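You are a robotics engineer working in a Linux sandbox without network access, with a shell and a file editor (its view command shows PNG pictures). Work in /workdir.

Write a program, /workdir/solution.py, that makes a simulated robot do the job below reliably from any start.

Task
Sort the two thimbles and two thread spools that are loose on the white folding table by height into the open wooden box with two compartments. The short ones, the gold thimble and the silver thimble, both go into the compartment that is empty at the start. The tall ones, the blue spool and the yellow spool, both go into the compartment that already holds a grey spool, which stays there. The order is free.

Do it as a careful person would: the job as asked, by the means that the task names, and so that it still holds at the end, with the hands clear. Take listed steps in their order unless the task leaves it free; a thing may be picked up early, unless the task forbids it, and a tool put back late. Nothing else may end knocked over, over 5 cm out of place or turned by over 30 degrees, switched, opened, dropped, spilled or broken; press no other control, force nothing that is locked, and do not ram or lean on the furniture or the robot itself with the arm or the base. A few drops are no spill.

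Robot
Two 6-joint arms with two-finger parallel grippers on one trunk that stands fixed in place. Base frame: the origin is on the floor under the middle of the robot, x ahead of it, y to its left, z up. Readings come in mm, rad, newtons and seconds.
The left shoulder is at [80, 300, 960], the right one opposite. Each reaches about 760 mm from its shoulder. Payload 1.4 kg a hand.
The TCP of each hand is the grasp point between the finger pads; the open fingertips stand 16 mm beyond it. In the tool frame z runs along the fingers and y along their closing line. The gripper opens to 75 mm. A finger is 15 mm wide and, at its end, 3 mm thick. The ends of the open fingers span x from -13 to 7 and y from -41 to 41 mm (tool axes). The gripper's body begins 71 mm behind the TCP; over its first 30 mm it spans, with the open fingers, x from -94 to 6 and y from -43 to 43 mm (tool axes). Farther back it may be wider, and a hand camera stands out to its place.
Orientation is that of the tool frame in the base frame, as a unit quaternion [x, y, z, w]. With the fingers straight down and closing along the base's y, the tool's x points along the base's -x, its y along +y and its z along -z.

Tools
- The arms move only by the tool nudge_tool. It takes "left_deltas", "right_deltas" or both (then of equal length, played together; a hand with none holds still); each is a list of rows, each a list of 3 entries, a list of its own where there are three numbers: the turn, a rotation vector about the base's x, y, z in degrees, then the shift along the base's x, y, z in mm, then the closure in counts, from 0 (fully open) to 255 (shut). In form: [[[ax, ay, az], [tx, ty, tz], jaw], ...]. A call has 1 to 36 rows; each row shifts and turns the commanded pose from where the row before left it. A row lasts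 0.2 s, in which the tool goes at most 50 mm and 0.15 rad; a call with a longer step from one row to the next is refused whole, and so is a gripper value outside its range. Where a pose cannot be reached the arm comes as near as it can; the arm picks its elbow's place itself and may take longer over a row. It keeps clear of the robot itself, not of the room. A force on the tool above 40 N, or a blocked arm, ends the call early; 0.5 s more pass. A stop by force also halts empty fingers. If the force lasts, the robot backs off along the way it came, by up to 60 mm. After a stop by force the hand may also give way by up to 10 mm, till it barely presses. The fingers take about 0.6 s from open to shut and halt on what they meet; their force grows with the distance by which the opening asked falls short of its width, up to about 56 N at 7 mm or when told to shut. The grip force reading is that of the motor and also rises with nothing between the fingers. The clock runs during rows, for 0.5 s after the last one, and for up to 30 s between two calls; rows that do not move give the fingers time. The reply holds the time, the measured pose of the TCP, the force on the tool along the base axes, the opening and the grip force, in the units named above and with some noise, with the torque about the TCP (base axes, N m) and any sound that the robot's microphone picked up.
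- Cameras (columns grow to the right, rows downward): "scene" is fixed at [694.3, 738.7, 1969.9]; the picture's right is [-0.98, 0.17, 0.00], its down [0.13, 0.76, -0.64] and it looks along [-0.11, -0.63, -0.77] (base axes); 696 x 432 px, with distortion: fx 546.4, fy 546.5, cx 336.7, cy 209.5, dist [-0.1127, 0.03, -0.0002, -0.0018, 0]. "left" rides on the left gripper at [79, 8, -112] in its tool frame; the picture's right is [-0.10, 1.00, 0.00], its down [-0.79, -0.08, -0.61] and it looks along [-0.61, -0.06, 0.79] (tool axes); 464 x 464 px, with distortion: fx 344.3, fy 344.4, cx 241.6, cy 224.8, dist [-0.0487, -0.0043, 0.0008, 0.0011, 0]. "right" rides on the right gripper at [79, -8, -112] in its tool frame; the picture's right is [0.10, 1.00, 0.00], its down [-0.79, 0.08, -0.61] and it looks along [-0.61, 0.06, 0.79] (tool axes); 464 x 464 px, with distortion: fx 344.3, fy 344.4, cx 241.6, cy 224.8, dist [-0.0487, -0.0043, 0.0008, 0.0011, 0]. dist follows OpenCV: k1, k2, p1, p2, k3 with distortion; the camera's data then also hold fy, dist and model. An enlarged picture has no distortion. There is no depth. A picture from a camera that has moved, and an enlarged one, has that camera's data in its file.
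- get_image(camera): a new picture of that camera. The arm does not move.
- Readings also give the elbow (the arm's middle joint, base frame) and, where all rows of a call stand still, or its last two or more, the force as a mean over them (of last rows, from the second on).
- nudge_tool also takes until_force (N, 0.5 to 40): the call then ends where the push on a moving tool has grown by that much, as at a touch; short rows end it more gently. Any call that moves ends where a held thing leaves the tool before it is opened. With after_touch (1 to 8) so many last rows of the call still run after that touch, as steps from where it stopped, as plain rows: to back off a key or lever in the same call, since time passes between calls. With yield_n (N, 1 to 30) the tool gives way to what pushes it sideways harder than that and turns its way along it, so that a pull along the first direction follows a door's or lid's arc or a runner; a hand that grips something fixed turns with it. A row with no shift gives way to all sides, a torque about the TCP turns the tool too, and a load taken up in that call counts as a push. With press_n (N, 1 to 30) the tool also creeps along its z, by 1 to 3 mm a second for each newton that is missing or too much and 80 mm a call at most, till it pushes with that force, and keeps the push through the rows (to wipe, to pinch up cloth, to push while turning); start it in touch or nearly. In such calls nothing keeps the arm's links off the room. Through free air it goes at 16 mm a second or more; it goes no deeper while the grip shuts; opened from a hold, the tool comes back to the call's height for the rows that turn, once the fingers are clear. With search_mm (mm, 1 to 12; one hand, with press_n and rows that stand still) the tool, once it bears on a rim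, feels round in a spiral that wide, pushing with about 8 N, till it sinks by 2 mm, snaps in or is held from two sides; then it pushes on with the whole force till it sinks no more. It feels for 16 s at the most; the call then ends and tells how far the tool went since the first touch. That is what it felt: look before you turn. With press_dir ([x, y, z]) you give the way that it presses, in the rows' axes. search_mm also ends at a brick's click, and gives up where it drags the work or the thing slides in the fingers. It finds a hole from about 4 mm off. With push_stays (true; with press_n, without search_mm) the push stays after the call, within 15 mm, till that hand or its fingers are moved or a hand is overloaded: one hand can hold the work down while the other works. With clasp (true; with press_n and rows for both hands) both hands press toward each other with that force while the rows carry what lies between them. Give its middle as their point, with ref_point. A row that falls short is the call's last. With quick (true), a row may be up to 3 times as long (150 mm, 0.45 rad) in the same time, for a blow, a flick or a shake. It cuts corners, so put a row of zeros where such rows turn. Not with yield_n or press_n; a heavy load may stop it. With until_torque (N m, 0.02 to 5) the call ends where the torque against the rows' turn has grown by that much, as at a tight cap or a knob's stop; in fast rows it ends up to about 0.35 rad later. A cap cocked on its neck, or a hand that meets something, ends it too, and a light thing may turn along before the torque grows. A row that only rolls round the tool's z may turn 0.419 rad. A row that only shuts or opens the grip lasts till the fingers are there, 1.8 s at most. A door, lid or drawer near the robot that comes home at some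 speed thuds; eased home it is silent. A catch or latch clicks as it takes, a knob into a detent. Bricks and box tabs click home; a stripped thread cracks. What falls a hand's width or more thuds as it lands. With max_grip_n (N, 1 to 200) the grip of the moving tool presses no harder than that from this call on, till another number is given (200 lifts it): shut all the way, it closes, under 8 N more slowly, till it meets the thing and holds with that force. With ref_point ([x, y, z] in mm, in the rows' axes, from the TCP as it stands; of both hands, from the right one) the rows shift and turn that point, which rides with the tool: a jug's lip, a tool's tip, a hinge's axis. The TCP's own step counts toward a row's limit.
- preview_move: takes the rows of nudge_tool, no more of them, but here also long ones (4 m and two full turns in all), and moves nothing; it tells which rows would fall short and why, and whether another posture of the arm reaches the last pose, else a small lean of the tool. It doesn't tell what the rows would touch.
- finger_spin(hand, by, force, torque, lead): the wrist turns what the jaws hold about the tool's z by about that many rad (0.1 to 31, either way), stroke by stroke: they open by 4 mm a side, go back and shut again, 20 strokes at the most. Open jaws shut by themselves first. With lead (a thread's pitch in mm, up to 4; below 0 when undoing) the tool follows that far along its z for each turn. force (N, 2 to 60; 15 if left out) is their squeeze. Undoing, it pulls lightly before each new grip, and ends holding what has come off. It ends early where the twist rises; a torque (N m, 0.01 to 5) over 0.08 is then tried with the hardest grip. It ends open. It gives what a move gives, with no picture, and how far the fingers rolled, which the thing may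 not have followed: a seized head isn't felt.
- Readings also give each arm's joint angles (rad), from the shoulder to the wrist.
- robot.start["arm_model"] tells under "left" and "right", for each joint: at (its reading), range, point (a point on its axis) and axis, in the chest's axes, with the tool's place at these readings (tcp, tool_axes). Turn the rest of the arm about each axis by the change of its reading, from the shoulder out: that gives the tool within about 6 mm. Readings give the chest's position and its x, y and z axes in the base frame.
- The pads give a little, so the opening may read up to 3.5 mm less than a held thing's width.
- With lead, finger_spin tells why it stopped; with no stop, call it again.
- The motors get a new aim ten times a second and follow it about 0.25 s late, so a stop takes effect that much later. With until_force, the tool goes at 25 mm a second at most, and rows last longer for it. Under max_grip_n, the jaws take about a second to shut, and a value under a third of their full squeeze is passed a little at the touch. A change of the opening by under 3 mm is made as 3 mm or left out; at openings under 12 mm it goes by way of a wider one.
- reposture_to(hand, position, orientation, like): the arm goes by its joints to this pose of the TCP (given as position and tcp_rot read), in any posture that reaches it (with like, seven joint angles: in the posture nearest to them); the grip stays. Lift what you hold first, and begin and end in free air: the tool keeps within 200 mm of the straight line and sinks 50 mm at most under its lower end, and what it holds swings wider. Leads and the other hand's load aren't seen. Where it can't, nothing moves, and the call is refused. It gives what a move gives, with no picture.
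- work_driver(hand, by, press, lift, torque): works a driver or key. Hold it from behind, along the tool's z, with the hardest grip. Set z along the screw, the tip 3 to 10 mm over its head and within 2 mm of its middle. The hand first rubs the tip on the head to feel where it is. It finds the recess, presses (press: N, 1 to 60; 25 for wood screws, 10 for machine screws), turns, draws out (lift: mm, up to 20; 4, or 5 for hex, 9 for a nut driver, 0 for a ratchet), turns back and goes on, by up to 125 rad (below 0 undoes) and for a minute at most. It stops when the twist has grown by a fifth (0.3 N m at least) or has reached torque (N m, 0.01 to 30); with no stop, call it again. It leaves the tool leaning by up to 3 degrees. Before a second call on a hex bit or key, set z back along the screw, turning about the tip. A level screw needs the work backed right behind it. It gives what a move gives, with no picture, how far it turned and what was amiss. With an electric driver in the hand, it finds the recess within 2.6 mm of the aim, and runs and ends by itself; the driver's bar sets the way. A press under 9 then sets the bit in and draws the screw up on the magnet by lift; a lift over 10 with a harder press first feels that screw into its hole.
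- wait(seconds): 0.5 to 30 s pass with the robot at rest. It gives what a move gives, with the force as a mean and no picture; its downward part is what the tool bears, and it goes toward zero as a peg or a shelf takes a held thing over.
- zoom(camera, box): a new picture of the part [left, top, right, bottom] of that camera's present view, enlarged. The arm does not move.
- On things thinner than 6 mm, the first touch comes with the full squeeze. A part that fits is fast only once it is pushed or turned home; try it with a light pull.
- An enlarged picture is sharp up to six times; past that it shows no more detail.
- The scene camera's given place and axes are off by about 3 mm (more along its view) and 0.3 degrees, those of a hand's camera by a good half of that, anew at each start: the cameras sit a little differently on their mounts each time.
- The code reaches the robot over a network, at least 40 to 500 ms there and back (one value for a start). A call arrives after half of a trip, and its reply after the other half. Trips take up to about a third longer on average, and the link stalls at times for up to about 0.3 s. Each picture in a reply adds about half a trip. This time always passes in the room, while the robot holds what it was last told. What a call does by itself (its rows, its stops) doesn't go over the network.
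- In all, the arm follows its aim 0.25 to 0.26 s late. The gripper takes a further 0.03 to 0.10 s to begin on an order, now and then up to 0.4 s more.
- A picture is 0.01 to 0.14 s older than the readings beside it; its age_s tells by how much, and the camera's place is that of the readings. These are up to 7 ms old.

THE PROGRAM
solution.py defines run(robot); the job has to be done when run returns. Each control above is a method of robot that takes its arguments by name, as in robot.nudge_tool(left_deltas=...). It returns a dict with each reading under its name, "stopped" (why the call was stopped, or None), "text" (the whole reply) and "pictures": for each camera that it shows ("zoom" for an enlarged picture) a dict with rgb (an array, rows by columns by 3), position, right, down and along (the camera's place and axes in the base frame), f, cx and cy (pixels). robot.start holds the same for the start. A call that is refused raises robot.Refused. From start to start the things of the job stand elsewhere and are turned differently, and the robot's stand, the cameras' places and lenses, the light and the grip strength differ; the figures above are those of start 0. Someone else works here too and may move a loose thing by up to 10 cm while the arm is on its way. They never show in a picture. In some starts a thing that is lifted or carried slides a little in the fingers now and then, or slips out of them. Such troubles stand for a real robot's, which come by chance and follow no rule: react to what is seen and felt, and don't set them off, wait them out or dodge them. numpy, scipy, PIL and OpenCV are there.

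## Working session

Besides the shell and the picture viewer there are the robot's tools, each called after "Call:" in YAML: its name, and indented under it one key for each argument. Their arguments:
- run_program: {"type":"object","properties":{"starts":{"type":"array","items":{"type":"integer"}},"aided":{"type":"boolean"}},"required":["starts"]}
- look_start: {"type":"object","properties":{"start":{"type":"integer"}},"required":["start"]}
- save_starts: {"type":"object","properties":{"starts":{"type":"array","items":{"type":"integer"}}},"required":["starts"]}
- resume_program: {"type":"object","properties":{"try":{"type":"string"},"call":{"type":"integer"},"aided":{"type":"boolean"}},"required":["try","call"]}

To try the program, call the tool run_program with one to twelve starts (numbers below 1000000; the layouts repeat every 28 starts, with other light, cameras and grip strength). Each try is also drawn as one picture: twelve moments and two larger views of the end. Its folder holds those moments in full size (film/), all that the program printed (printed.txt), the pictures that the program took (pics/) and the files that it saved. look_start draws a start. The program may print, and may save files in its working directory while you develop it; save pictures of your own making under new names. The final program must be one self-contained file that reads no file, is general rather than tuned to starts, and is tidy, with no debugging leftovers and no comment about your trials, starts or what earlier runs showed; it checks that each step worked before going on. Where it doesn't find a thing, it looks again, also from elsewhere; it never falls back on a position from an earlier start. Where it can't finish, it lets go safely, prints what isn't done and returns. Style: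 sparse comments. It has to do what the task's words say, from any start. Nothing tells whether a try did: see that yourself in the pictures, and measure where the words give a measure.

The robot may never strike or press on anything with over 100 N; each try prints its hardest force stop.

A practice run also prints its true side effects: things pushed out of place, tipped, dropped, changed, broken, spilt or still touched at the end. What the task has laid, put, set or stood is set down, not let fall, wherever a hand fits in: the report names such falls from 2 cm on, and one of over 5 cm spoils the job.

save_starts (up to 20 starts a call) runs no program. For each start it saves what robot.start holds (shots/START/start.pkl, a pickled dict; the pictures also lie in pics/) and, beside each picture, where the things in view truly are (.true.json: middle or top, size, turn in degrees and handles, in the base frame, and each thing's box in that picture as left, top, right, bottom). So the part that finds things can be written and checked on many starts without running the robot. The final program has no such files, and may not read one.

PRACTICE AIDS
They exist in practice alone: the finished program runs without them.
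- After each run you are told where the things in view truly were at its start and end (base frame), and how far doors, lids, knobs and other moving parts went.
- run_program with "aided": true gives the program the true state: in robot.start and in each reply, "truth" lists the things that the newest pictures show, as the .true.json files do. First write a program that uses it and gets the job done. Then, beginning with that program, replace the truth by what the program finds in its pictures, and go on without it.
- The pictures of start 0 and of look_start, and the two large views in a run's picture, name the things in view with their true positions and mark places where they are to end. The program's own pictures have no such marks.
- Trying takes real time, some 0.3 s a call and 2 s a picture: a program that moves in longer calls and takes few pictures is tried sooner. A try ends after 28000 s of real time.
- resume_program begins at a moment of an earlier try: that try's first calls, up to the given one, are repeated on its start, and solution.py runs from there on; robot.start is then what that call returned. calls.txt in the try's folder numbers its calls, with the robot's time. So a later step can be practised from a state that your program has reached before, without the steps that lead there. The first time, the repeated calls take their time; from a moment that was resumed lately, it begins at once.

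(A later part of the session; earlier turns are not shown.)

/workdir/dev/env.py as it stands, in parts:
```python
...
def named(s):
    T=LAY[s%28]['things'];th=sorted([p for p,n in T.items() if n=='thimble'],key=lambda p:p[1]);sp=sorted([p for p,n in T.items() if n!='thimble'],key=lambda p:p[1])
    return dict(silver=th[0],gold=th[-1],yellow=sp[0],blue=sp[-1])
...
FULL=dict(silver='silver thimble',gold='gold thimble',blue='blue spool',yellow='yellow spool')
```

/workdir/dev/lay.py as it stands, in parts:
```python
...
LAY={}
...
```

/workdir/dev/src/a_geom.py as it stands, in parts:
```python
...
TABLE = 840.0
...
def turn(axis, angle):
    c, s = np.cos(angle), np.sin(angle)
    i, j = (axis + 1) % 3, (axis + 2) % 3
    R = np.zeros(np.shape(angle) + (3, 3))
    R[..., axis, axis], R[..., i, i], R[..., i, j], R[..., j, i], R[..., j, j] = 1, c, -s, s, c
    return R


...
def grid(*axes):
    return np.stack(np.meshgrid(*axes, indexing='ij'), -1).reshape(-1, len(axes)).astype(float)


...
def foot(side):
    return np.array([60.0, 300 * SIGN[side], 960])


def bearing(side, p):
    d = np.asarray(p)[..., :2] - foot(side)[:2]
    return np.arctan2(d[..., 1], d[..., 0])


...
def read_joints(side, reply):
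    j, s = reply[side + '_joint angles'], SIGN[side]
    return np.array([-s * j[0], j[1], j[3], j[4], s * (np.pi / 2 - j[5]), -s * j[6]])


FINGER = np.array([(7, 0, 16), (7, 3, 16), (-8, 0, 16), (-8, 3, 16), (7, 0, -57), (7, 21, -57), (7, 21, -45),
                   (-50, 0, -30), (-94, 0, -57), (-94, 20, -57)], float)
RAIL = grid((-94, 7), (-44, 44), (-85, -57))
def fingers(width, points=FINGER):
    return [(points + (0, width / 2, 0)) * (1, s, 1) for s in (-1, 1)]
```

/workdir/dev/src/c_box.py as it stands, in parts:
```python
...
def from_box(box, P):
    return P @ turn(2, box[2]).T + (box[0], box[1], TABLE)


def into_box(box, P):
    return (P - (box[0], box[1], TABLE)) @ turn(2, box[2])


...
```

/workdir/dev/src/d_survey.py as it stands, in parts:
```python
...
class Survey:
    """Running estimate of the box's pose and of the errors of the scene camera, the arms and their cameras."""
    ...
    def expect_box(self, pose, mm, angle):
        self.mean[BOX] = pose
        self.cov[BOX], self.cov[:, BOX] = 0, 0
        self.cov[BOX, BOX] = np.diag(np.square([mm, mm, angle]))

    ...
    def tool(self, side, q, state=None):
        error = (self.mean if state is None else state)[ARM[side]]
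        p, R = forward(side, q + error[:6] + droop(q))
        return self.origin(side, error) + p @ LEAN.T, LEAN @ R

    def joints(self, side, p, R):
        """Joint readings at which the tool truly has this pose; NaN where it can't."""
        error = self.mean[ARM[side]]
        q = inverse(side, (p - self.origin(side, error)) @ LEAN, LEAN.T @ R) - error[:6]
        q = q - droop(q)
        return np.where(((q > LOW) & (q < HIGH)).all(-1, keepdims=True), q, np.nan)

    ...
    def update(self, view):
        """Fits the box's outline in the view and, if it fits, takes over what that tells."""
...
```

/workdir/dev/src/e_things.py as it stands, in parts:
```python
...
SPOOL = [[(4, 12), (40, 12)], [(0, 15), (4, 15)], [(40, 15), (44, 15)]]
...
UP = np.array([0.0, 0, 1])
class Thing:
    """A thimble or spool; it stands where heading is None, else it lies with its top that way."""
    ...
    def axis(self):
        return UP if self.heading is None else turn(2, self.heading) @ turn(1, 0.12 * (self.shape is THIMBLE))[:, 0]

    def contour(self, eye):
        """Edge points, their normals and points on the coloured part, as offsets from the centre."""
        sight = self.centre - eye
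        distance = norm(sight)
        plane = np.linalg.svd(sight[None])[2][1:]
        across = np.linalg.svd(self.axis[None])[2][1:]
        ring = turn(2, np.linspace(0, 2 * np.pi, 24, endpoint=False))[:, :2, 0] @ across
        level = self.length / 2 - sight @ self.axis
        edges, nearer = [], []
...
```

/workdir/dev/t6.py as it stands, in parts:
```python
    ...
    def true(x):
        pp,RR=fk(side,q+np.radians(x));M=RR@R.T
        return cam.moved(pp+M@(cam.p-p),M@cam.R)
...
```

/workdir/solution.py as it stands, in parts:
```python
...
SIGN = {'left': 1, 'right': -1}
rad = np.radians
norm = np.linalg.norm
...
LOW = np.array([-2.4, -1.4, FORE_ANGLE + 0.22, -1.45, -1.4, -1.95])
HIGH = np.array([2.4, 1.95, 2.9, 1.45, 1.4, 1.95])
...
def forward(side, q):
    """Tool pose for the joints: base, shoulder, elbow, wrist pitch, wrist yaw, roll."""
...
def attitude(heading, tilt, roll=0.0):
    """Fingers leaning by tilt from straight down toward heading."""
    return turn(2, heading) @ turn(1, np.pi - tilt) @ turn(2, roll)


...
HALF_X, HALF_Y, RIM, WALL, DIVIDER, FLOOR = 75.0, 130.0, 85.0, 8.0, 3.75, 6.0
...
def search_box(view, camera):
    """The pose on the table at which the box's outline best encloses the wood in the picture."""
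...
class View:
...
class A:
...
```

View /workdir/start0/pics/000_scene.png

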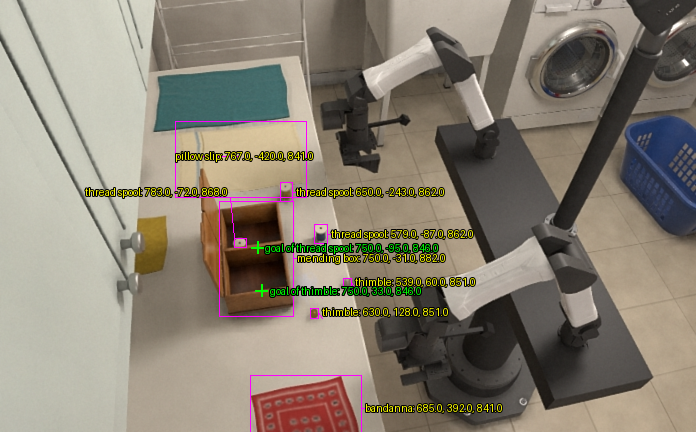

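```bash
cd /workdir/dev; cat lay.py; cat t14.py; python -c "
from env import *
for s in range(28):
    L=LAY[s]; n=named(s)
    b=L.get('box')
    print(s,b,{k:tuple(int(x) for x in v[:2]) for k,v in n.items()})
"
```

```text
import json,glob
LAY={}
for s in range(40):
    T=json.load(open(f'/workdir/shots/{s}/pics/000_scene.true.json'))['things']
    d=LAY.setdefault(s%28,dict(box=None,things={}))
    for t in T:
        if t['name']=='mending box': d['box']=t['centre'][:2]
        if t['name']=='mending box left half' and d['box'] is None: d['box']=[t['top'][0],t['top'][1]-64]
        if t['name'] in('thimble','thread spool') and t['centre'][2]<865: d['things'][tuple(t['centre'])]=t['name']
LAY[21]['things'][(555.,238.,851.)]='thimble'
exec(open('env.py').read())
DATA=[]
for s in (3,2,8,13,18,25):
    L=pickle.load(open(f'../runs/009_start{s}/log.pkl','rb'));tb=np.array([*LAY[s]['box'],0.])
    S=Survey(pickle.load(open(f'../shots/{s}/start.pkl','rb')))
    v=View(L[0][1]['pictures']['scene']);S.expect_box(search_box(v,v.camera)[1],12,.06)
    V=[];out=[];t0=time.time()
    for t,r in L:
        pic=list(r['pictures'].values())[0]
        if t in SIGN:
            q=inverse(t,*tool_of(pic,t));d=np.sign(r['cmd'][0]-r['prev'][0])
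            v=View(pic,types.SimpleNamespace(side=t,motors=q,q=q-[rad(.11)*d,0,0,0,0,0],width=75))
            before=S.tool(t,v.q)[0]-[*S.box[:2],0]
        else: v=View(pic)
        S.last=None;ok=S.update(v);v.rgb=pic['rgb'];V.append(v);v.ok=ok
        if t in SIGN: v.before=before;v.after=S.tool(t,v.q)[0]-[*S.box[:2],0]
        v.last=S.last
    print(s,'box err',S.box-tb,'time',round(time.time()-t0,1))
    for side in(None,*SIGN):
        W=[v for v in V if v.side==side]
        print(' ',side,' '.join('%s%s'%('' if v.ok else '!','-' if v.last is None else '%d/%d:%d'%v.last[:3]) for v in W))
        if side: print('    err',np.array([norm(v.after-(S.tool(side,v.q)[0]-[*S.box[:2],0])) for v in W]).round(1),np.degrees(S.mean[ARM[side]][:6]))
    for v in V:
        c=S.camera(v);M=turn(2,-S.box[2]);c=c.moved(from_box(tb,into_box(S.box,c.p)),M@c.R)
        DATA.append(dict(s=s,side=v.side,cam=c.__dict__,rgb=v.rgb,white=(v.rgb[200,200]+1e-9)/(v.colour[200,200]+1e-12),hidden=v.hidden,colour=v.colour.astype(np.float16),box=tb))
pickle.dump(DATA,open('views1.pkl','wb'))
0 [750.0, -31.0] {'silver': (539, 60), 'gold': (630, 128), 'yellow': (650, -243), 'blue': (579, -87)}
1 [700.0, 48.0] {'silver': (493, 138), 'gold': (627, 209), 'yellow': (658, -117), 'blue': (577, -68)}
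2 [700.0, 3.0] {'silver': (519, 73), 'gold': (593, 146), 'yellow': (593, -186), 'blue': (554, -54)}
3 [767.0, 50.0] {'silver': (609, 82), 'gold': (638, 264), 'yellow': (746, -136), 'blue': (575, -30)}
4 [744.0, 50.0] {'silver': (636, 105), 'gold': (687, 237), 'yellow': (727, -208), 'blue': (606, 7)}
5 [700.0, 91.0] {'silver': (507, 213), 'gold': (630, 304), 'yellow': (668, -105), 'blue': (508, -63)}
6 [707.0, 50.0] {'silver': (567, 158), 'gold': (606, 312), 'yellow': (691, -182), 'blue': (554, 32)}
7 [668.0, 100.0] {'silver': (491, 220), 'gold': (592, 258), 'yellow': (573, -116), 'blue': (547, -13)}
8 [648.0, 100.0] {'silver': (530, 123), 'gold': (573, 266), 'yellow': (568, -124), 'blue': (539, -25)}
9 [662.0, 50.0] {'silver': (501, 143), 'gold': (565, 270), 'yellow': (642, -136), 'blue': (535, -109)}
10 [700.0, 8.0] {'silver': (507, 156), 'gold': (676, 245), 'yellow': (597, -166), 'blue': (573, -63)}
11 [653.0, 100.0] {'silver': (495, 261), 'gold': (612, 328), 'yellow': (527, -137), 'blue': (500, 55)}
12 [700.0, 13.0] {'silver': (534, 151), 'gold': (605, 248), 'yellow': (630, -153), 'blue': (534, -63)}
13 [777.0, 100.0] {'silver': (650, 185), 'gold': (761, 289), 'yellow': (685, -116), 'blue': (625, 39)}
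14 [700.0, -32.0] {'silver': (491, 140), 'gold': (680, 207), 'yellow': (659, -217), 'blue': (566, -51)}
15 [700.0, 105.0] {'silver': (535, 214), 'gold': (617, 284), 'yellow': (680, -150), 'blue': (596, -55)}
16 [646.0, 50.0] {'silver': (539, 86), 'gold': (557, 233), 'yellow': (623, -198), 'blue': (499, 33)}
17 [750.0, 150.0] {'silver': (591, 218), 'gold': (730, 336), 'yellow': (715, -57), 'blue': (570, 83)}
18 [779.0, 0.0] {'silver': (512, 39), 'gold': (630, 199), 'yellow': (732, -234), 'blue': (579, -108)}
19 [642.0, 0.0] {'silver': (516, 74), 'gold': (534, 212), 'yellow': (577, -212), 'blue': (510, -184)}
20 [700.0, 138.0] {'silver': (538, 230), 'gold': (672, 358), 'yellow': (580, -62), 'blue': (565, 72)}
21 None {'silver': (555, 238), 'gold': (709, 370), 'yellow': (657, -81), 'blue': (506, 30)}
22 None {'silver': (525, 161), 'gold': (670, 210), 'yellow': (668, -87), 'blue': (586, -32)}
23 [700.0, 45.0] {'silver': (505, 136), 'gold': (564, 222), 'yellow': (631, -231), 'blue': (533, -108)}
24 [690.0, 0.0] {'silver': (575, 156), 'gold': (614, 231), 'yellow': (602, -200), 'blue': (556, -114)}
25 [802.0, 150.0] {'silver': (556, 238), 'gold': (767, 387), 'yellow': (709, -37), 'blue': (604, 65)}
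26 [641.0, 50.0] {'silver': (529, 189), 'gold': (590, 288), 'yellow': (577, -163), 'blue': (514, -51)}
27 [662.0, 100.0] {'silver': (542, 192), 'gold': (608, 325), 'yellow': (588, -161), 'blue': (531, 59)}
```

```bash
cd /workdir; ls runs; cat runs/007*/calls.txt | head -30; ls runs/009*; python - <<'E'
import pickle
r=pickle.load(open('shots/21/start.pkl','rb'))
print({k:v for k,v in r.items() if k not in('pictures','arm_model','text')})
print(r['text'][:1500])
E
```

```text
003_start3
004_start3
005_start3
006_start3
007_start13
007_start3
008_start13
008_start18
008_start2
008_start21
008_start22
008_start25
008_start3
008_start8
009_start13
009_start18
009_start2
009_start25
009_start3
009_start8
1 1.8 s nudge_tool
2 4.1 s nudge_tool
3 6.2 s wait
4 8.2 s wait
5 10.3 s wait
6 11.2 s nudge_tool
7 12.0 s nudge_tool
8 12.7 s nudge_tool
9 13.5 s nudge_tool
10 14.3 s nudge_tool
11 15.1 s nudge_tool
12 15.8 s nudge_tool
13 16.6 s nudge_tool
14 17.4 s nudge_tool
15 18.1 s nudge_tool
16 19.0 s nudge_tool
17 19.7 s nudge_tool
18 20.5 s nudge_tool
19 21.2 s nudge_tool
20 22.0 s nudge_tool
21 22.8 s nudge_tool
22 23.5 s nudge_tool
23 24.3 s nudge_tool
24 25.1 s nudge_tool
25 27.2 s wait
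26 29.2 s wait
27 31.2 s wait
28 33.0 s nudge_tool
29 34.8 s nudge_tool
30 36.5 s nudge_tool
runs/009_start13:
calls.txt
film
film.png
log.pkl
pics
printed.txt
solution.py

runs/009_start18:
calls.txt
film
film.png
log.pkl
pics
printed.txt
solution.py

runs/009_start2:
calls.txt
film
film.png
log.pkl
pics
printed.txt
solution.py

runs/009_start25:
calls.txt
film
film.png
log.pkl
pics
printed.txt
solution.py

runs/009_start3:
calls.txt
film
film.png
log.pkl
pics
printed.txt
solution.py

runs/009_start8:
calls.txt
film
film.png
log.pkl
pics
printed.txt
solution.py
{'stopped': None, 't': 0.0, 'left_position': [281.9, 578.4, 888.1], 'left_tcp_rot': [-0.001, 1.0, 0.01, 0.001], 'left_ft_force': [0.4, -0.4, 0.3], 'left_wrist_torque': [0.02, -0.02, -0.01], 'left_grip_width': 75.2, 'left_grip_force': 0.3, 'left_joint angles': [-0.803, 0.466, 0.0, 1.616, 1.045, 1.583, -0.801], 'left_elbow': [155.8, 400.1, 1196.0], 'right_position': [396.4, -299.6, 884.0], 'right_tcp_rot': [-0.002, 1.0, 0.004, -0.001], 'right_ft_force': [-1.1, -0.4, -0.2], 'right_wrist_torque': [0.01, 0.01, 0.01], 'right_grip_width': 75.2, 'right_grip_force': 0.0, 'right_joint angles': [-0.002, 0.468, 0.0, 1.63, 1.045, 1.564, -0.005], 'right_elbow': [199.2, -300.0, 1196.1], 'chest position': [-0.0, -0.2, 960.0], 'chest axes': [[1.0, 0.0, 0.0], [0.0, 1.0, 0.0], [0.0, 0.0, 1.0]]}
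t: 0.0
left_position: [281.9, 578.4, 888.1]
left_tcp_rot: [-0.001, 1.0, 0.01, 0.001]
left_ft_force: [0.4, -0.4, 0.3]
left_wrist_torque: [0.02, -0.02, -0.01]
left_grip_width: 75.2
left_grip_force: 0.3
left_joint angles: [-0.803, 0.466, 0.0, 1.616, 1.045, 1.583, -0.801]
left_elbow: [155.8, 400.1, 1196.0]
right_position: [396.4, -299.6, 884.0]
right_tcp_rot: [-0.002, 1.0, 0.004, -0.001]
right_ft_force: [-1.1, -0.4, -0.2]
right_wrist_torque: [0.01, 0.01, 0.01]
right_grip_width: 75.2
right_grip_force: 0.0
right_joint angles: [-0.002, 0.468, 0.0, 1.63, 1.045, 1.564, -0.005]
right_elbow: [199.2, -300.0, 1196.1]
chest position: [-0.0, -0.2, 960.0]
chest axes: [[1.0, 0.0, 0.0], [0.0, 1.0, 0.0], [0.0, 0.0, 1.0]]
```

```bash
cd /workdir/dev; python - <<'E'
import json,glob,collections
D=collections.defaultdict(list)
for f in glob.glob('../shots/*/pics/000_scene.true.json'):
    for t in json.load(open(f))['things']:
        if 'centre' in t: D[t['name']].append((*t['centre'],*t['size']))
import numpy as np
for k,v in D.items():
    v=np.array(v);print(k,len(v),v.min(0),v.max(0))
E
ls ../runs/007_start3/film; cat ../runs/007_start3/printed.txt | tail -20 | cut -c1-400
```

```text
00_0s.png
01_12s.png
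02_17s.png
03_29s.png
04_40s.png
05_52s.png
06_58s.png
07_70s.png
08_81s.png
09_93s.png
10_98s.png
11_109s.png
right all [-0.6 -0.6 -0.6 -0.6 -0.6 -0.6] [-0.41  0.34 -0.63 -0.07 -0.5  -0.29] lag [ 0.19  0.94 -0.03  0.53  0.1   0.31] 78.5
right all [-0.9 -0.9 -0.9 -0.9 -0.9 -0.9] [-0.46  0.23 -0.97 -0.18 -0.5  -0.4 ] lag [ 0.44  1.13 -0.07  0.72  0.4   0.5 ] 79.2
wait [-0.46  0.23 -0.97 -0.18 -0.5  -0.29]
wait [-0.46  0.23 -0.97 -0.18 -0.5  -0.29]
wait [-0.46  0.23 -0.97 -0.18 -0.5  -0.29]
right big [3. 3. 3. 3. 3. 3.] [2.8  2.29 2.47 2.85 2.88 2.92] lag [-0.2  -0.71 -0.53 -0.15 -0.12 -0.08] 87.2
right big [-3. -3. -3. -3. -3. -3.] [-2.7  -2.01 -2.98 -2.25 -2.39 -2.52] lag [0.3  0.99 0.02 0.75 0.61 0.48] 89.0
right big [3. 3. 3. 3. 3. 3.] [2.8  2.29 2.75 2.62 2.7  2.69] lag [-0.2  -0.71 -0.25 -0.38 -0.3  -0.31] 90.7
right big [-3. -3. -3. -3. -3. -3.] [-2.7  -2.18 -2.23 -2.93 -2.68 -2.52] lag [0.3  0.82 0.77 0.07 0.32 0.48] 92.6
right bighold [2. 2. 2. 2. 2. 2.] [1.71 1.49 1.43 1.82 1.62 1.49] lag [-0.29 -0.51 -0.57 -0.18 -0.38 -0.51] 94.9
right bighold [-2. -2. -2. -2. -2. -2.] [-1.61 -1.09 -1.54 -1.56 -1.59 -1.6 ] lag [0.39 0.91 0.46 0.44 0.41 0.4 ] 97.3
right sh [-2.  0. -2. -2. -2. -2.] [-1.61 -0.57 -1.66 -2.19 -1.59 -1.6 ] lag [ 0.39 -0.57  0.34 -0.19  0.41  0.4 ] 98.4
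right sh [-2.  2. -2. -2. -2. -2.] [-1.67  1.2  -1.77 -2.19 -1.71 -1.6 ] lag [ 0.33 -0.8   0.23 -0.19  0.29  0.4 ] 99.6
right sh [-2.  4. -2. -2. -2. -2.] [-1.9   3.32 -1.66 -2.36 -1.88 -1.72] lag [ 0.1  -0.68  0.34 -0.36  0.12  0.28] 100.7
right sh [-2.  5. -2. -2. -2. -2.] [-1.78  4.41 -1.77 -2.25 -1.88 -1.78] lag [ 0.22 -0.59  0.23 -0.25  0.12  0.22] 101.9
right sh [-2.   5.5 -2.  -2.  -2.  -2. ] [-1.9   4.7  -1.77 -2.25 -1.99 -1.78] lag [ 0.1  -0.8   0.23 -0.25  0.01  0.22] 103.0
right sh [-2.  6. -2. -2. -2. -2.] [-1.78  5.33 -1.77 -2.19 -1.99 -1.78] lag [ 0.22 -0.67  0.23 -0.19  0.01  0.22] 104.2
right sh [-2.  3. -2. -2. -2. -2.] [-1.78  4.12 -2.06 -1.85 -1.88 -1.78] lag [ 0.22  1.12 -0.06  0.15  0.12  0.22] 105.4
right sh [-2.  0. -2. -2. -2. -2.] [-1.78  1.09 -2.46 -1.67 -1.88 -1.78] lag [ 0.22  1.09 -0.46  0.33  0.12  0.22] 106.5
go right cmd [ 420. -300. 1050.] err [ 4.6  3.1 -0.1] dq [ 0.56  0.54 -0.38 -0.65  0.13 -0.07] F [2.7, 1.3, 1.0] w 75.0 0.0 t 108.7 None []Traceback (most recent call last):
  File "<stdin>", line 5, in <module>
KeyError: 'size'
```

```bash
cd /workdir/dev; python - <<'E'
import json,glob,collections
D=collections.defaultdict(list)
for f in glob.glob('../shots/*/pics/000_scene.true.json'):
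    for t in json.load(open(f))['things']:
        if 'centre' in t: D[t['name']].append(t['centre']);last=t
import numpy as np
print(last)
for k,v in D.items():
    v=np.array(v);print(k,len(v),v.min(0),v.max(0))
E
cat > src/f_arm.py <<'E'


# ---------------------------------------------------------------- moving an arm

PLAY = rad([0.33, 0.75, 0.2, 0.35, 0.3, 0.3])
SAG = rad([0.02, 0.13, -0.05, 0.15, 0.05, 0])
BACKLASH = rad([0.11, 0, 0, 0, 0, 0])


class Trouble(Exception):
    pass


def travel(side, a, b):
    """Length of the way between two postures, in millimetres or their like in turns of the joints."""
    return np.maximum(norm(forward(side, a)[0] - forward(side, b)[0], axis=-1), 380 * abs(a - b).max(-1))


class Arm:
    """Moves along joint paths, making up for the play of the joints."""

    def __init__(self, robot, survey, side):
        self.robot, self.survey, self.side = robot, survey, side
        self.way, self.bias, self.jaw = np.zeros(6), -SAG, 0
        self.read(robot.start)
        self.command = forward(side, self.motors)

    @property
    def pose(self):
        return self.survey.tool(self.side, self.q)

    def read(self, reply):
        self.motors, self.width = read_joints(self.side, reply), reply[self.side + '_grip_width']
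        self.q = self.motors - BACKLASH * self.way

    def send(self, rows, **options):
        reply = self.robot.nudge_tool(**{self.side + '_deltas': rows}, **options)
        self.read(reply)
        if reply['stopped'] or 'out of reach' in reply['text']:
            self.regain()
            raise Trouble(f"the {self.side} arm stopped: {reply['stopped'] or 'out of reach'}")

    def regain(self):
        """After a stop the commanded pose is unknown, so it is set anew."""
        reply = self.robot.wait(seconds=0.5)
        self.read(reply)
        p, R = self.command = forward(self.side, self.motors)
        self.read(self.robot.reposture_to(hand=self.side, position=p.tolist(), like=reply[self.side + '_joint angles'],
                                          orientation=Rotation.from_matrix(R).as_quat().tolist()))

    def move(self, *postures, pace=30):
        rows, last = [], self.q
        for posture in postures:
            self.way = np.where(abs(posture - last) > rad(0.08), np.sign(posture - last), self.way)
            steps = int(travel(self.side, last, posture) / pace) + 1
            shares = np.arange(1, steps + 1) / steps
            if posture is postures[-1] and steps > 2:
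                shares = np.r_[shares[:-1], 1 - np.array([0.4, 0.1, 0]) / steps]
            for share in shares:
                aim = last + share * (posture - last) + self.bias + PLAY * self.way
                p, R = forward(self.side, np.clip(aim, LOW - 0.04, HIGH + 0.04))
                shift, spin = p - self.command[0], Rotation.from_matrix(R @ self.command[1].T).as_rotvec()
                parts = int(max(norm(shift) / 48, norm(spin) / 0.14)) + 1
                rows += [[np.degrees(spin / parts).tolist(), (shift / parts).tolist(), self.jaw]] * parts
                self.command = p, R
            last = posture
        for first in range(0, len(rows), 36):
            self.send(rows[first:first + 36])
        self.bias = np.clip(self.bias + 0.7 * (last - self.q), -0.02, 0.02)

    def settle(self, posture, tolerance=1.5):
        for _ in range(4):
            if norm(forward(self.side, self.q)[0] - forward(self.side, posture)[0]) > tolerance:
                self.move(posture)

    def grip(self, width, force=20):
        self.jaw = int(round(255 * (1 - width / 75)))
        self.send([[[0, 0, 0], [0, 0, 0], self.jaw]] * 2, max_grip_n=force)

    def look(self):
        return View(self.robot.get_image(camera=self.side)['pictures'][self.side], self)
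E
cat > p1.py <<'E'


import pickle
def run(robot):
    S=Survey(robot.start);A={k:Arm(robot,S,k) for k in SIGN};L=[]
    np.set_printoptions(precision=2,suppress=True,linewidth=200)
    v=View(robot.start['pictures']['scene']);S.expect_box(search_box(v,v.camera)[1],12,.06);print(S.update(v),S.box)
    a=A['left']
    def J(p,h,t): return S.joints('left',np.array(p,float),attitude(rad(h),rad(t)))
    def go(q,pace=30,st=True):
        a.move(q,pace=pace);e=[forward('left',a.q)[0]-forward('left',q)[0]]
        if st:
            for _ in range(3):
                a.move(q);e.append(forward('left',a.q)[0]-forward('left',q)[0])
        print('err',*[x.round(1) for x in e],'bias',np.degrees(a.bias))
    for p,h,t in(((380,260,1030),0,10),((430,200,1040),-22,40),((520,250,1000),-35,30),((560,300,990),-40,50)):
        go(J(p,h,t));v=a.look();print(S.update(v),S.last[:3] if hasattr(S,'last') else '',S.box)
    # probes on the bare table
    for t,x in((35,590),(62,700),(72,720),(82,730)):
        y=330
        go(J((x,y,1000),0,t),st=False)
        z0=840+22+max(0,88*np.sin(rad(t))-124*np.cos(rad(t))+30-10)
        go(J((x,y,z0+8),0,t));b=a.bias.copy();log=[]
        for dz in np.arange(4,-46,-4):
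            q=J((x,y,z0+dz),0,t);a.bias=b.copy();a.move(q)
            p,R=a.pose;cam=p+R@[88,8,-124]
            log.append('%.0f:%.1f/%.1f(%.1f)'%(z0+dz-840,p[2]-840,cam[2]-840,np.degrees(np.arccos(-R[2,2]))))
            if p[2]-(z0+dz)>14: break
        print('tilt',t,*log);a.bias=b.copy()
        robot.zoom(camera='scene',box=[230,280,430,430])
        go(J((x,y,1000),0,t),st=False)
    go(J((590,330,900),0,35))
    r=robot.nudge_tool(left_deltas=[[[0,0,0],[0,0,-10],0]]*10,until_force=8);a.read(r);print(r['stopped'],a.pose[0],r['text'][:200])
    a.regain();print(a.pose[0])
    a.bias=-SAG;go(J((590,330,900),0,35));go(J((380,260,1030),0,10))
E
cat src/*.py p1.py > ../solution.py
```

```text
{'name': 'folding table clothespin drawer', 'centre': [735.0, 500.0, 734.0], 'handles': [[549.0, 500.0, 750.0]], 'moves': 'slides', 'axis': [-1.0, 0.0, 0.0], 'now': 0.0, 'shut_open': [0.0, 320.0]}
thimble 79 [491.  39. 851.] [767. 387. 851.]
thread spool 107 [ 499. -243.  862.] [783. 109. 868.]
bandanna 40 [635. 392. 841.] [685. 542. 841.]
pillow slip 40 [ 717. -420.  841.] [ 767. -270.  841.]
folding table clothespin drawer 39 [685. 450. 734.] [735. 600. 734.]
folding table odd sock drawer 40 [ 685. -550.  734.] [ 735. -400.  734.]
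folding table mending drawer 36 [685. -50. 734.] [735. 100. 734.]
mending box 37 [641. -32. 882.] [802. 150. 882.]
mending box left lid 19 [ 726.   66. 1002.] [ 785.  204. 1002.]
mending box right lid 6 [ 726.  -66. 1002.] [ 738.   34. 1002.]
washcloth 11 [636. 632. 843.] [686. 732. 843.]
hand towel 1 [ 757. -560.  843.] [ 757. -560.  843.]
```

Call:
run_program:
  starts: [2]

```text
start 2: the program ran to its end; ended at 127 s after 109 calls; force stops 0; side effects: none; picture: runs/010_start2/film.png
truly, at the start (base frame, mm): thimble middle [593.0, 146.0, 851.0], turned -144.0 degrees; mending box left half top [700.0, 67.0, 846.0], turned 90.0 degrees; thread spool middle [554.0, -54.0, 862.0], turned -63.0 degrees; mending box right half top [700.0, -61.0, 846.0], turned 90.0 degrees; thimble middle [519.0, 73.0, 851.0], turned -13.0 degrees; thread spool middle [593.0, -186.0, 862.0], turned -46.0 degrees; bandanna middle [635.0, 442.0, 841.0], its own corners [[743.0, 347.0, 841.0], [732.0, 544.0, 841.0], [534.0, 533.0, 841.0], [545.0, 336.0, 841.0]], 100% lying open; pillow slip middle [717.0, -370.0, 841.0], its own corners [[901.0, -509.0, 841.0], [903.0, -246.0, 841.0], [541.0, -237.0, 841.0], [538.0, -500.0, 843.0]], 100% lying open; folding table odd sock drawer middle [685.0, -500.0, 734.0], slid to 0.0 (shut 0.0, open 320.0); folding table clothespin drawer middle [685.0, 500.0, 734.0], slid to 0.0 (shut 0.0, open 320.0); mending box middle [700.0, 3.0, 882.0], turned -90.0 degrees; thread spool middle [733.0, -38.0, 868.0], turned -93.0 degrees; folding table mending drawer middle [685.0, 0.0, 734.0], slid to 0.0 (shut 0.0, open 320.0)
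truly, at the end (base frame, mm): thimble middle [593.0, 146.0, 851.0], turned -144.0 degrees; mending box left half top [700.0, 67.0, 846.0], turned 90.0 degrees; thread spool middle [554.0, -54.0, 862.0], turned -63.0 degrees; mending box right half top [700.0, -61.0, 846.0], turned 90.0 degrees; thimble middle [519.0, 73.0, 851.0], turned -13.0 degrees; thread spool middle [593.0, -186.0, 862.0], turned -46.0 degrees; pillow slip middle [717.0, -370.0, 841.0], its own corners [[901.0, -509.0, 841.0], [903.0, -246.0, 841.0], [541.0, -237.0, 841.0], [538.0, -500.0, 843.0]], 100% lying open; bandanna middle [637.0, 441.0, 841.0], its own corners [[747.0, 348.0, 841.0], [732.0, 545.0, 841.0], [533.0, 530.0, 841.0], [550.0, 333.0, 841.0]], 100% lying open; folding table odd sock drawer middle [685.0, -500.0, 734.0], slid to 0.0 (shut 0.0, open 320.0); thread spool middle [733.0, -38.0, 868.0], turned -93.0 degrees; mending box middle [700.0, 3.0, 882.0], turned -90.0 degrees; folding table mending drawer middle [685.0, 0.0, 734.0], slid to 0.0 (shut 0.0, open 320.0); mending box left lid middle [785.0, 69.0, 1002.0], turned to 94.0 degrees (shut 0.0, open 94.0)
truly, parts that move: folding table odd sock drawer slides from 0 (shut) to 320 (open) mm: 0 at the start, 0 to 0 on the way, 0 at the end; folding table clothespin drawer slides from 0 (shut) to 320 (open) mm: 0 at the start, 0 to 0 on the way, 0 at the end; folding table mending drawer slides from 0 (shut) to 320 (open) mm: 0 at the start, 0 to 0 on the way, 0 at the end; mending box left lid turns from 0 (shut) to 94 (open) degrees: 94 at the start, 94 to 94 on the way, 94 at the end; mending box right lid turns from 0 (shut) to 94 (open) degrees: 94 at the start, 94 to 94 on the way, 94 at the end
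.5 -1.5] bias [-0.21 -0.45  0.01 -0.06 -0.31 -0.23]
tilt 35 26:29.8/79.8(35.4) 22:26.3/76.3(35.5) 18:23.0/72.8(35.5) 14:18.2/68.3(35.4) 10:17.0/66.1(35.8) 6:17.0/64.2(36.6) 2:16.3/62.0(37.2)
err [-2.  -0.7  1.6] bias [-0.11  0.21 -0.9   0.4  -0.13 -0.22]
err [-0.5 -2.4 -0.9] bias [-0.    0.07 -0.52 -0.21 -0.24 -0.08]
err [3.7 1.2 5.4] [-1.4 -0.  -3.7] [-0.4  0.7 -1.1] [1.3 0.4 2. ] bias [-0.07 -0.15 -0.11  0.1  -0.04 -0.16]
tilt 62 65:69.0/48.5(62.4) 61:62.2/43.0(61.9) 57:59.3/39.8(62.0) 53:56.1/36.5(62.1) 49:51.2/31.4(62.1) 45:49.8/29.2(62.4) 41:44.8/24.6(62.3) 37:40.2/20.0(62.3) 33:36.3/16.1(62.3) 29:33.4/12.7(62.5) 25:32.7/12.2(62.4) 21:31.5/11.2(62.3) 17:31.9/11.3(62.4)
err [-1.2 -1.1 -3.2] bias [ 0.04  0.07 -0.97  0.73  0.12 -0.22]
err [0.9 0.  3.7] bias [ 0.02  0.02 -0.25  0.03  0.08 -0.06]
err [-0.1  1.   2.8] [ 0.7  0.  -0.2] [ 0.  -0.9 -0.4] [-0.7 -1.9 -2. ] bias [ 0.04  0.05 -0.22 -0.08 -0.32 -0.3 ]
tilt 72 91:95.6/49.2(72.4) 87:89.8/43.5(72.4) 83:86.5/40.4(72.3) 79:81.1/35.3(72.2) 75:77.3/31.5(72.2) 71:73.1/27.4(72.1) 67:69.0/23.2(72.2) 63:65.3/19.6(72.2) 59:61.7/16.1(72.1) 55:59.0/12.9(72.3) 51:59.6/12.7(72.6) 47:61.1/13.2(73.0) 43:59.8/11.9(73.0)
err [-1.6 -1.7 -4.2] bias [ 0.15  0.15 -0.9   0.3  -0.28 -0.3 ]
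err [1.5 4.  4.1] bias [-0.13  0.08 -0.21 -0.19 -0.42 -0.02]
err [ 1.6 -0.3  2.1] [ 1.7 -0.6  4.3] [-1.   0.3 -3.1] [-0.7  0.8 -0.5] bias [-0.08 -0.03 -0.01  0.19 -0.17 -0.11]
tilt 82 116:116.3/46.7(81.9) 112:115.0/44.4(82.3) 108:107.1/37.8(81.7) 104:104.3/35.3(81.6) 100:101.4/32.4(81.6) 96:96.0/27.0(81.6) 92:92.4/23.3(81.7) 88:88.5/19.5(81.6) 84:86.0/16.7(81.7) 80:83.6/13.6(82.0) 76:83.8/12.8(82.5) 72:85.2/12.4(83.2) 68:86.1/12.8(83.5)
err [-2.2 -2.6 -6.8] bias [-0.04 -0.03 -0.8   0.62 -0.55  0.05]
err [-0.8  3.8  2. ] [ 1.8 -0.1  3.2] [-0.4 -0.1 -0.3] [-3.1 -1.7 -1.4] bias [-0.11  0.32 -0.72  0.02 -0.27 -0.01]
stopped in row 8 (left hand): the force on the tool changed by as much as was asked; the commanded pose now lies on the row's line, as far along as the tool got [608.96 330.21 857.33] t: 114.5
left_position: [609.4, 329.8, 861.1]
left_tcp_rot: [0.013, 0.937, 0.012, 0.349]
left_ft_force: [1.5, 0.4, 0.3]
left_wrist_torque: [-0.02, -0.04, 0.02]
left_grip_width: 75.0
left_grip_force: 0
[608.9  331.29 857.33]
err [ 0.5  0.1 -0.7] [-0.8 -0.9 -0.9] [ 0.2 -0.3  2.2] [-0.3 -0.3 -2. ] bias [ 0.12 -0.15 -0.11 -0.03  0.06  0.02]
err [-0.2  0.5  4.7] [ 1.1 -0.4 -1.2] [-0.4 -1.4 -0.9] [ 0.   2.4 -0.3] bias [-0.03 -0.02  0.09 -0.08  0.06 -0.03]
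```

```bash
cd /workdir; cat runs/010_start2/printed.txt | head -12 | cut -c1-250; ls runs/010_start2/pics
```

```text
True [703.22  -2.17  -0.01]
err [-0.1  0.2  1.8] [ 1.  -0.3  1.3] [-0.5  0.7 -1.3] [0.3 0.2 0.3] bias [-0.07 -0.14  0.42 -0.35  0.1   0.09]
False (np.int64(134), 177, np.float64(6.913298278280635)) [703.22  -2.17  -0.01]
err [-1.2  0.1  0.3] [ 0.2 -0.6 -2.8] [-1.3  0.2 -2.6] [0.8 0.2 3.8] bias [-0.13  0.1  -0.05 -0.11 -0.26 -0.35]
True (np.int64(100), 137, np.float64(2.3312772549747853)) [700.48   1.56  -0.01]
err [-0.6 -0.2 -3.4] [-0.4  1.1 -0.1] [ 1.1 -0.2  0.5] [ 0.8 -0.5  1.1] bias [-0.07 -0.03 -0.17  0.16  0.04 -0.11]
True (np.int64(84), 86, np.float64(0.6083435548427751)) [700.03   1.41  -0.01]
err [-0.   0.9  2.5] [-0.3 -0.4  0.2] [-1.9  0.6 -2. ] [ 0.7 -0.4 -1.6] bias [-0.21 -0.08 -0.12 -0.22 -0.21 -0.23]
True (np.int64(126), 143, np.float64(2.3107973739850394)) [700.46   0.87  -0.01]
err [ 0.4 -1.3 -0.6] bias [-0.11 -0.06 -0.27 -0.04 -0.15 -0.02]
err [2.8 0.2 2. ] [ 0.3  0.9 -2.9] [-0.8  0.4 -0.2] [-1.3 -0.5 -1.5] bias [-0.21 -0.45  0.01 -0.06 -0.31 -0.23]
tilt 35 26:29.8/79.8(35.4) 22:26.3/76.3(35.5) 18:23.0/72.8(35.5) 14:18.2/68.3(35.4) 10:17.0/66.1(35.8) 6:17.0/64.2(36.6) 2:16.3/62.0(37.2)
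000_left.json
000_left.png
000_right.json
000_right.png
000_scene.json
000_scene.png
006_left.json
006_left.png
012_left.json
012_left.png
018_left.json
018_left.png
024_left.json
024_left.png
039_zoom.json
039_zoom.png
063_zoom.json
063_zoom.png
087_zoom.json
087_zoom.png
110_zoom.json
110_zoom.png
```

```bash
cd /workdir/dev; cat > src/g_room.py <<'E'


# ---------------------------------------------------------------- clearances

def line(a, b, step):
    return np.linspace(a, b, int(norm(np.subtract(b, a)) / step) + 2)


def wires(corners, step):
    """Points along the edges of the corners' convex hull."""
    edges = {tuple(sorted(pair)) for face in ConvexHull(corners).simplices for pair in itertools.combinations(face, 2)}
    return np.concatenate([line(corners[a], corners[b], step) for a, b in sorted(edges)])


FINGER_WIRES, RAIL_WIRES = wires(FINGER, 6), wires(RAIL, 9)


def hand(side, width, load=()):
    """The hand with its camera and what it holds as balls (x, y, z, radius) in the tool frame, in mixed order."""
    lens = (88, 8 * SIGN[side], -124)
    parts = [(np.concatenate([*fingers(width, FINGER_WIRES), RAIL_WIRES, np.reshape(load, (-1, 3))]), 0),
             (line((-44, 0, -100), (-44, 0, -200), 14), 33), (line((-15, 0, -105), lens, 6), 6), ([lens], 13)]
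    balls = np.concatenate([np.c_[points, np.full(len(points), radius)] for points, radius in parts])
    return np.float32(balls[np.argsort(np.random.default_rng(0).random(len(balls)) - balls[:, 3])])


class Room:
    """The table, the box and the things, as obstacles; ground is the height that counts as the table's."""

    def __init__(self, box, things, ground=-4.0):
        self.box, self.ground = box, ground
        self.posts = [(*into_box(box, thing.place + UP * thing.height).tolist(), float(thing.spread)) for thing in things]

    def distance(self, P):
        x, y, z = np.moveaxis(P, -1, 0)
        ax, ay = abs(x), abs(y)

        def gap(*excesses):
            return np.sqrt(sum(np.maximum(excess, 0) ** 2 for excess in excesses))

        outside = gap(ax - HALF_X, ay - HALF_Y)
        inside = np.minimum(np.minimum(HALF_X - WALL - ax, HALF_Y - WALL - ay), ay - DIVIDER)
        gaps = [gap(np.maximum(outside, inside), z - RIM), gap(74 - x, ay - HALF_Y, z - 240),
                z - self.ground - np.float32(FLOOR) * (outside == 0)]
        gaps += [gap(np.hypot(x - a, y - b) - radius, z - top) for a, b, top, radius in self.posts]
        return np.min(gaps, 0)

    def clearance(self, balls, p, R, need=-np.inf):
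        """Least distance of the balls at each tool pose; not exact where it is under need."""
        p, R = np.float32(into_box(self.box, p)), np.float32(turn(2, -self.box[2]) @ R)
        least = np.where(np.isfinite(p).all(-1), np.inf, -np.inf)
        for part in np.array_split(balls, len(balls) // 40 + 1):
            live = least > need
            P = p[live][:, None] + np.tensordot(R[live], part[:, :3], (2, 1)).swapaxes(1, 2)
            least[live] = np.minimum(least[live], (self.distance(P) - part[:, 3]).min(1))
        return least
E
python - <<'E'
import re
s=open('src/e_things.py').read()
s=s.replace('''    def contour(self, eye):''','''    @property
    def spread(self):
        return self.radius if self.heading is None else np.hypot(self.radius, self.length / 2)

    def rings(self):
        across = np.linalg.svd(self.axis[None])[2][1:]
        circle = turn(2, np.linspace(0, 2 * np.pi, 16, endpoint=False))[:, :2, 0] @ across
        return np.concatenate([self.centre + r * circle + (z - self.length / 2) * self.axis
                               for z, r in np.concatenate(self.shape)])

    def contour(self, eye):''')
open('src/e_things.py','w').write(s)
E
cat > src/h_plan.py <<'E'


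# ---------------------------------------------------------------- planning

PAD = np.array([0.0, 0, 9])
MARGIN, AIR, HIGHEST_FALL = 3.5, 50.0, 13.0
BEST_TILT = rad(40)


def corridor(survey, side, room, balls, p, R, rise, back, need=MARGIN):
    """Postures from a tool pose up into free air, drawing back by about so much; None if there are none."""
    ways = grid((0, 1, 2), np.arange(-20, 81, 20), rad([-8, 0, 8, 16, 24]))
    share = np.linspace(0, 1, 13)
    ahead = np.cross(R[:, 1], UP)
    P = p + share[:, None] * ((rise + 15 * ways[:, :1]) * UP - ways[:, 1:2] * ahead)[:, None]
    turned = R @ turn(1, -ways[:, 2:] * share)
    q = survey.joints(side, P, turned)
    P[np.isnan(q).any((1, 2))] = np.nan
    P[Room(room.box, [], AIR).clearance(balls, P[:, -1], turned[:, -1]) < 12] = np.nan
    clear = room.clearance(balls, P[:, 1:], turned[:, 1:], need)
    score = np.minimum(clear, 12).mean(1) - 0.5 * ways[:, 0] - abs(ways[:, 1] - back) / 30 - 2 * abs(ways[:, 2])
    score[clear.min(1) < need] = -np.inf
    return q[score.argmax()] if score.max() > -np.inf else None


def route(survey, side, room, balls, start, goal):
    """A posture to go by, so that the hand keeps well clear on its way to the goal."""
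    scatter = survey.random.standard_normal((400, 6)) * (0.3, 0.4, 0.4, 0.4, 0.15, 0.2) * np.linspace(0, 1, 400)[:, None]
    vias = np.clip((start + goal) / 2 + scatter, LOW, HIGH)
    need = min(18, room.clearance(balls, *survey.tool(side, np.array([start, goal]))).min() - 2)
    for via in vias[np.argsort(travel(side, start, vias) + travel(side, vias, goal))]:
        path = np.concatenate([np.linspace(a, b, int(travel(side, a, b) / 12) + 2) for a, b in ((start, via), (via, goal))])
        if room.clearance(balls, *survey.tool(side, path), need).min() > need:
            return via
    raise Trouble(f'the {side} arm has no free way')


def grip_point(thing):
    return thing.place + UP * (max(thing.height - 10, 13.5) if thing.heading is None else max(thing.height / 2, 13))


class Grasp:
    """A way to take a thing: the hand's attitude and opening, and the postures down to it."""

    def __init__(self, survey, side, room, thing, near=None):
        self.side, self.way = side, None
        headings = bearing(side, thing.place) + rad(np.arange(-70, 71, 5))
        options = grid(headings, rad(np.arange(10, 66, 3)), (5, 8, 13))
        R = attitude(options[:, 0], options[:, 1])
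        p = grip_point(thing) - R @ PAD
        q = survey.joints(side, p, R)
        p[np.isnan(q).any(1)] = np.nan
        widths = np.minimum(np.ptp(R[:, :, 1] @ thing.rings().T, axis=1) + 2 * options[:, 2], 75).round()
        clear = np.zeros(len(p))
        for width in np.unique(widths):
            clear[widths == width] = room.clearance(hand(side, width), p[widths == width], R[widths == width], MARGIN)
        score = np.minimum(clear, 10) + 0.5 * options[:, 2] - 12 * abs(options[:, 1] - BEST_TILT) - 4 * abs(q[:, 4])
        score -= 15 * np.maximum(LOW[2] + 0.25 - q[:, 2], 0)
        if thing.heading is not None:
            score -= 12 * np.sin((2 if thing.shape is SPOOL else 1) * (options[:, 0] - thing.heading)) ** 2
        if near is not None:
            score -= 8 * norm(R - near, axis=(1, 2))
        for k in sorted(np.flatnonzero(clear > MARGIN), key=lambda k: -score[k])[:25]:
            self.p, self.R, self.width = p[k], R[k], widths[k]
            self.load = (thing.rings() - self.p) @ self.R
            self.way = corridor(survey, side, room, hand(side, self.width), self.p, self.R, 70, 60)
            self.lift = corridor(survey, side, room, hand(side, self.width, self.load), self.p, self.R, 70, 0, 2)
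            if self.way is not None and self.lift is not None:
                return
        self.way = None


class Setting:
    """A way to set a grasp's load down on one of the spots, if asked so that another like it still finds room."""

    def __init__(self, survey, room, grasp, spots, costs=0, pair=False, highest=HIGHEST_FALL):
        side, load, self.way = grasp.side, grasp.load, None
        girth = np.ptp(load[:, 1])
        self.width = min(girth + 8, 75)
        balls = hand(side, self.width, load)
        options = grid(range(len(spots)), rad(np.arange(-24, 25, 8)), rad(np.arange(28, 66, 4)), np.linspace(1, highest, 4))
        spot, fall = options[:, 0].astype(int), options[:, 3]
        R = attitude(bearing(side, spots[spot]) + options[:, 1], options[:, 2])
        p = spots[spot] - R @ load.mean(0)
        p[:, 2] = spots[spot, 2] + fall - (R[:, 2] @ load.T).min(1)
        q = survey.joints(side, p, R)
        p[np.isnan(q).any(1)] = np.nan
        clear = room.clearance(balls, p, R, MARGIN)
        lean = abs(options[:, 2] - np.arccos(-grasp.R[2, 2]))
        score = 1.5 * np.minimum(clear, 7) - 0.7 * fall - 14 * lean - 4 * abs(q[:, 4]) - (costs + np.zeros(len(spots)))[spot]
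        score -= 8 * np.maximum(LOW[2] + 0.2 - q[:, 2], 0)
        best = np.array(sorted(np.flatnonzero(clear > MARGIN), key=lambda k: -score[k]), int)
        best = best[np.sort(np.unique(spot[best], return_index=True)[1])]
        if pair and len(best):
            offset = spots[spot[best], None] - spots[spot[best]]
            aside, beyond = (np.sum(offset * axis, -1) for axis in (R[best, :, 1], np.cross(R[best, :, 1], UP)))
            second = np.where((beyond > girth + 7) | (abs(aside) > girth + 18), score[best], -np.inf).max(1)
            best = best[np.argsort(-score[best] - second)[:np.isfinite(second).sum()]]
        for k in best[:12]:
            self.p, self.R, self.spot, self.fall = p[k], R[k], spots[spot[k]], fall[k]
            self.way = corridor(survey, side, room, balls, self.p, self.R, 70 + 30 * (self.spot[2] > TABLE), 20, MARGIN - 1)
            if self.way is not None:
                return


def floor_spots(box, half):
    return from_box(box, grid(np.arange(-54, 31, 6), half * np.arange(18, 109, 6), [FLOOR]))
E
cat > t19.py <<'E'
exec(open('env.py').read())
import json
LAY[21]['box']=[760,100];LAY[22]['box']=[780,50]
for s in range(28):
    S=Survey(pickle.load(open(f'../shots/{s}/start.pkl','rb')));box=np.array([*LAY[s]['box'],0.]);S.expect_box(box,1,.01)
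    T={FULL[k]:Thing(FULL[k],(*v[:2],TABLE)) for k,v in named(s).items()}
    grey=Thing('grey spool',from_box(box,np.array([33,-41,FLOOR])))
    out=[];t0=time.time()
    for n,t in T.items():
        side='left' if 'thimble' in n else 'right';half=SIGN[side]
        g=Grasp(S,side,Room(box,[grey]+[o for o in T.values() if o is not t]),t)
        if g.way is None: out.append(f'{n[:4]} NOGRASP');continue
        st=Setting(S,Room(box,[grey]),g,floor_spots(box,half),pair=True)
        D=norm(from_box(box,np.array([-67,half*90,0]))[:2]-foot(side)[:2])
        out.append('%s t%2.0f w%d D%d %s'%(n[:4],np.degrees(np.arccos(-g.R[2,2])),g.width,D,'-----------' if st.way is None else 'f%2.0f t%2.0f %s'%(st.fall,np.degrees(np.arccos(-st.R[2,2])),into_box(box,st.spot)[:2].round().astype(int))))
    print(s,box[:2].astype(int),' | '.join(out),'%.0fs'%(time.time()-t0),flush=True)
E
python t19.py
```

```text
0 [750 -31] silv t40 w45 D667 ----------- | gold t40 w45 D667 ----------- | yell t40 w56 D648 ----------- | blue t40 w56 D648 ----------- 1s
1 [700  48] silv t40 w45 D595 ----------- | gold t40 w45 D595 ----------- | yell t52 w56 D628 ----------- | blue t40 w56 D628 ----------- 1s
2 [700   3] silv t40 w45 D609 ----------- | gold t40 w44 D609 ----------- | yell t40 w56 D611 ----------- | blue t40 w56 D611 ----------- 1s
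3 [767  50] silv t40 w45 D659 ----------- | gold t40 w45 D659 ----------- | yell t58 w56 D690 ----------- | blue t40 w56 D690 ----------- 1s
4 [744  50] silv t40 w45 D637 ----------- | gold t40 w45 D637 ----------- | yell t52 w56 D669 ----------- | blue t40 w56 D669 ----------- 1s
5 [700  91] silv t40 w44 D585 f13 t52 [24 84] | gold t40 w45 D585 f13 t52 [24 84] | yell t43 w56 D647 ----------- | blue t40 w56 D647 ----------- 1s
6 [707  50] silv t40 w44 D601 ----------- | gold t40 w45 D601 ----------- | yell t43 w55 D635 ----------- | blue t40 w55 D635 ----------- 1s
7 [668 100] silv t40 w44 D552 f 5 t40 [12 42] | gold t40 w44 D552 f 5 t40 [12 42] | yell t40 w56 D623 ----------- | blue t40 w56 D623 ----------- 1s
8 [648 100] silv t40 w45 D532 f 5 t40 [24 54] | gold t40 w44 D532 f 5 t40 [18 48] | yell t40 w56 D606 ----------- | blue t40 w56 D606 ----------- 1s
9 [662  50] silv t40 w45 D558 f 9 t44 [24 60] | gold t40 w45 D558 f 9 t44 [24 60] | yell t40 w56 D594 ----------- | blue t40 w56 D594 ----------- 1s
10 [700   8] silv t40 w45 D607 ----------- | gold t40 w45 D607 ----------- | yell t40 w56 D613 ----------- | blue t40 w56 D613 ----------- 1s
11 [653 100] silv t40 w45 D537 f 5 t40 [18 54] | gold t40 w45 D537 f 5 t40 [18 54] | yell t40 w56 D610 ----------- | blue t40 w56 D610 ----------- 1s
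12 [700  13] silv t40 w45 D605 ----------- | gold t40 w45 D605 ----------- | yell t40 w56 D614 ----------- | blue t40 w56 D614 ----------- 1s
13 [777 100] silv t40 w44 D659 ----------- | gold t55 w45 D659 ----------- | yell t46 w56 D720 ----------- | blue t46 w56 D720 ----------- 1s
14 [700 -32] silv t40 w45 D622 ----------- | gold t40 w44 D622 ----------- | yell t40 w56 D600 f 5 t60 [ 30 -84] | blue t40 w56 D600 f 5 t60 [ 30 -84] 1s
15 [700 105] silv t40 w44 D582 f13 t48 [18 42] | gold t40 w45 D582 ----------- | yell t43 w56 D653 ----------- | blue t40 w56 D653 ----------- 1s
16 [646  50] silv t46 w44 D543 f 5 t40 [24 60] | gold t40 w44 D543 f 5 t40 [18 54] | yell t40 w56 D580 f13 t52 [ 18 -78] | blue t40 w56 D580 f13 t52 [ 18 -78] 1s
17 [750 150] silv t40 w44 D625 ----------- | gold t49 w45 D625 ----------- | yell t58 w56 D719 ----------- | blue t43 w56 D719 ----------- 1s
18 [779   0] silv t40 w44 D684 ----------- | gold t40 w44 D684 ----------- | yell t52 w56 D684 ----------- | blue t40 w56 D684 ----------- 1s
19 [642   0] silv t40 w45 D556 f 5 t44 [18 54] | gold t40 w44 D556 f 5 t44 [18 54] | yell t40 w56 D556 f 5 t40 [  6 -66] | blue t40 w56 D556 f 5 t40 [  6 -66] 1s
20 [700 138] silv t40 w44 D577 f13 t48 [24 60] | gold t40 w45 D577 f13 t48 [24 60] | yell t40 w56 D670 ----------- | blue t40 w56 D670 ----------- 1s
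21 [760 100] silv t40 w44 D642 ----------- | gold t43 w44 D642 ----------- | yell t43 w56 D704 ----------- | blue t40 w56 D704 ----------- 1s
22 [780  50] silv t40 w45 D672 ----------- | gold t40 w44 D672 ----------- | yell t43 w56 D702 ----------- | blue t40 w56 D702 ----------- 1s
23 [700  45] silv t40 w45 D596 ----------- | gold t40 w44 D596 ----------- | yell t40 w56 D627 ----------- | blue t40 w56 D627 ----------- 1s
24 [690   0] silv t40 w44 D600 ----------- | gold t40 w44 D600 ----------- | yell t40 w56 D600 ----------- | blue t40 w56 D600 ----------- 1s
25 [802 150] silv t40 w44 D677 ----------- | gold NOGRASP | yell t58 w56 D765 ----------- | blue t46 w55 D765 ----------- 1s
26 [641  50] silv t40 w44 D538 f 5 t40 [24 66] | gold t40 w45 D538 f 5 t40 [24 66] | yell t40 w56 D576 f13 t52 [ 18 -78] | blue t40 w56 D576 f13 t52 [ 18 -78] 1s
27 [662 100] silv t40 w44 D546 f 5 t40 [24 66] | gold t40 w45 D546 f 5 t40 [24 66] | yell t40 w56 D618 ----------- | blue t40 w56 D618 ----------- 1s
```

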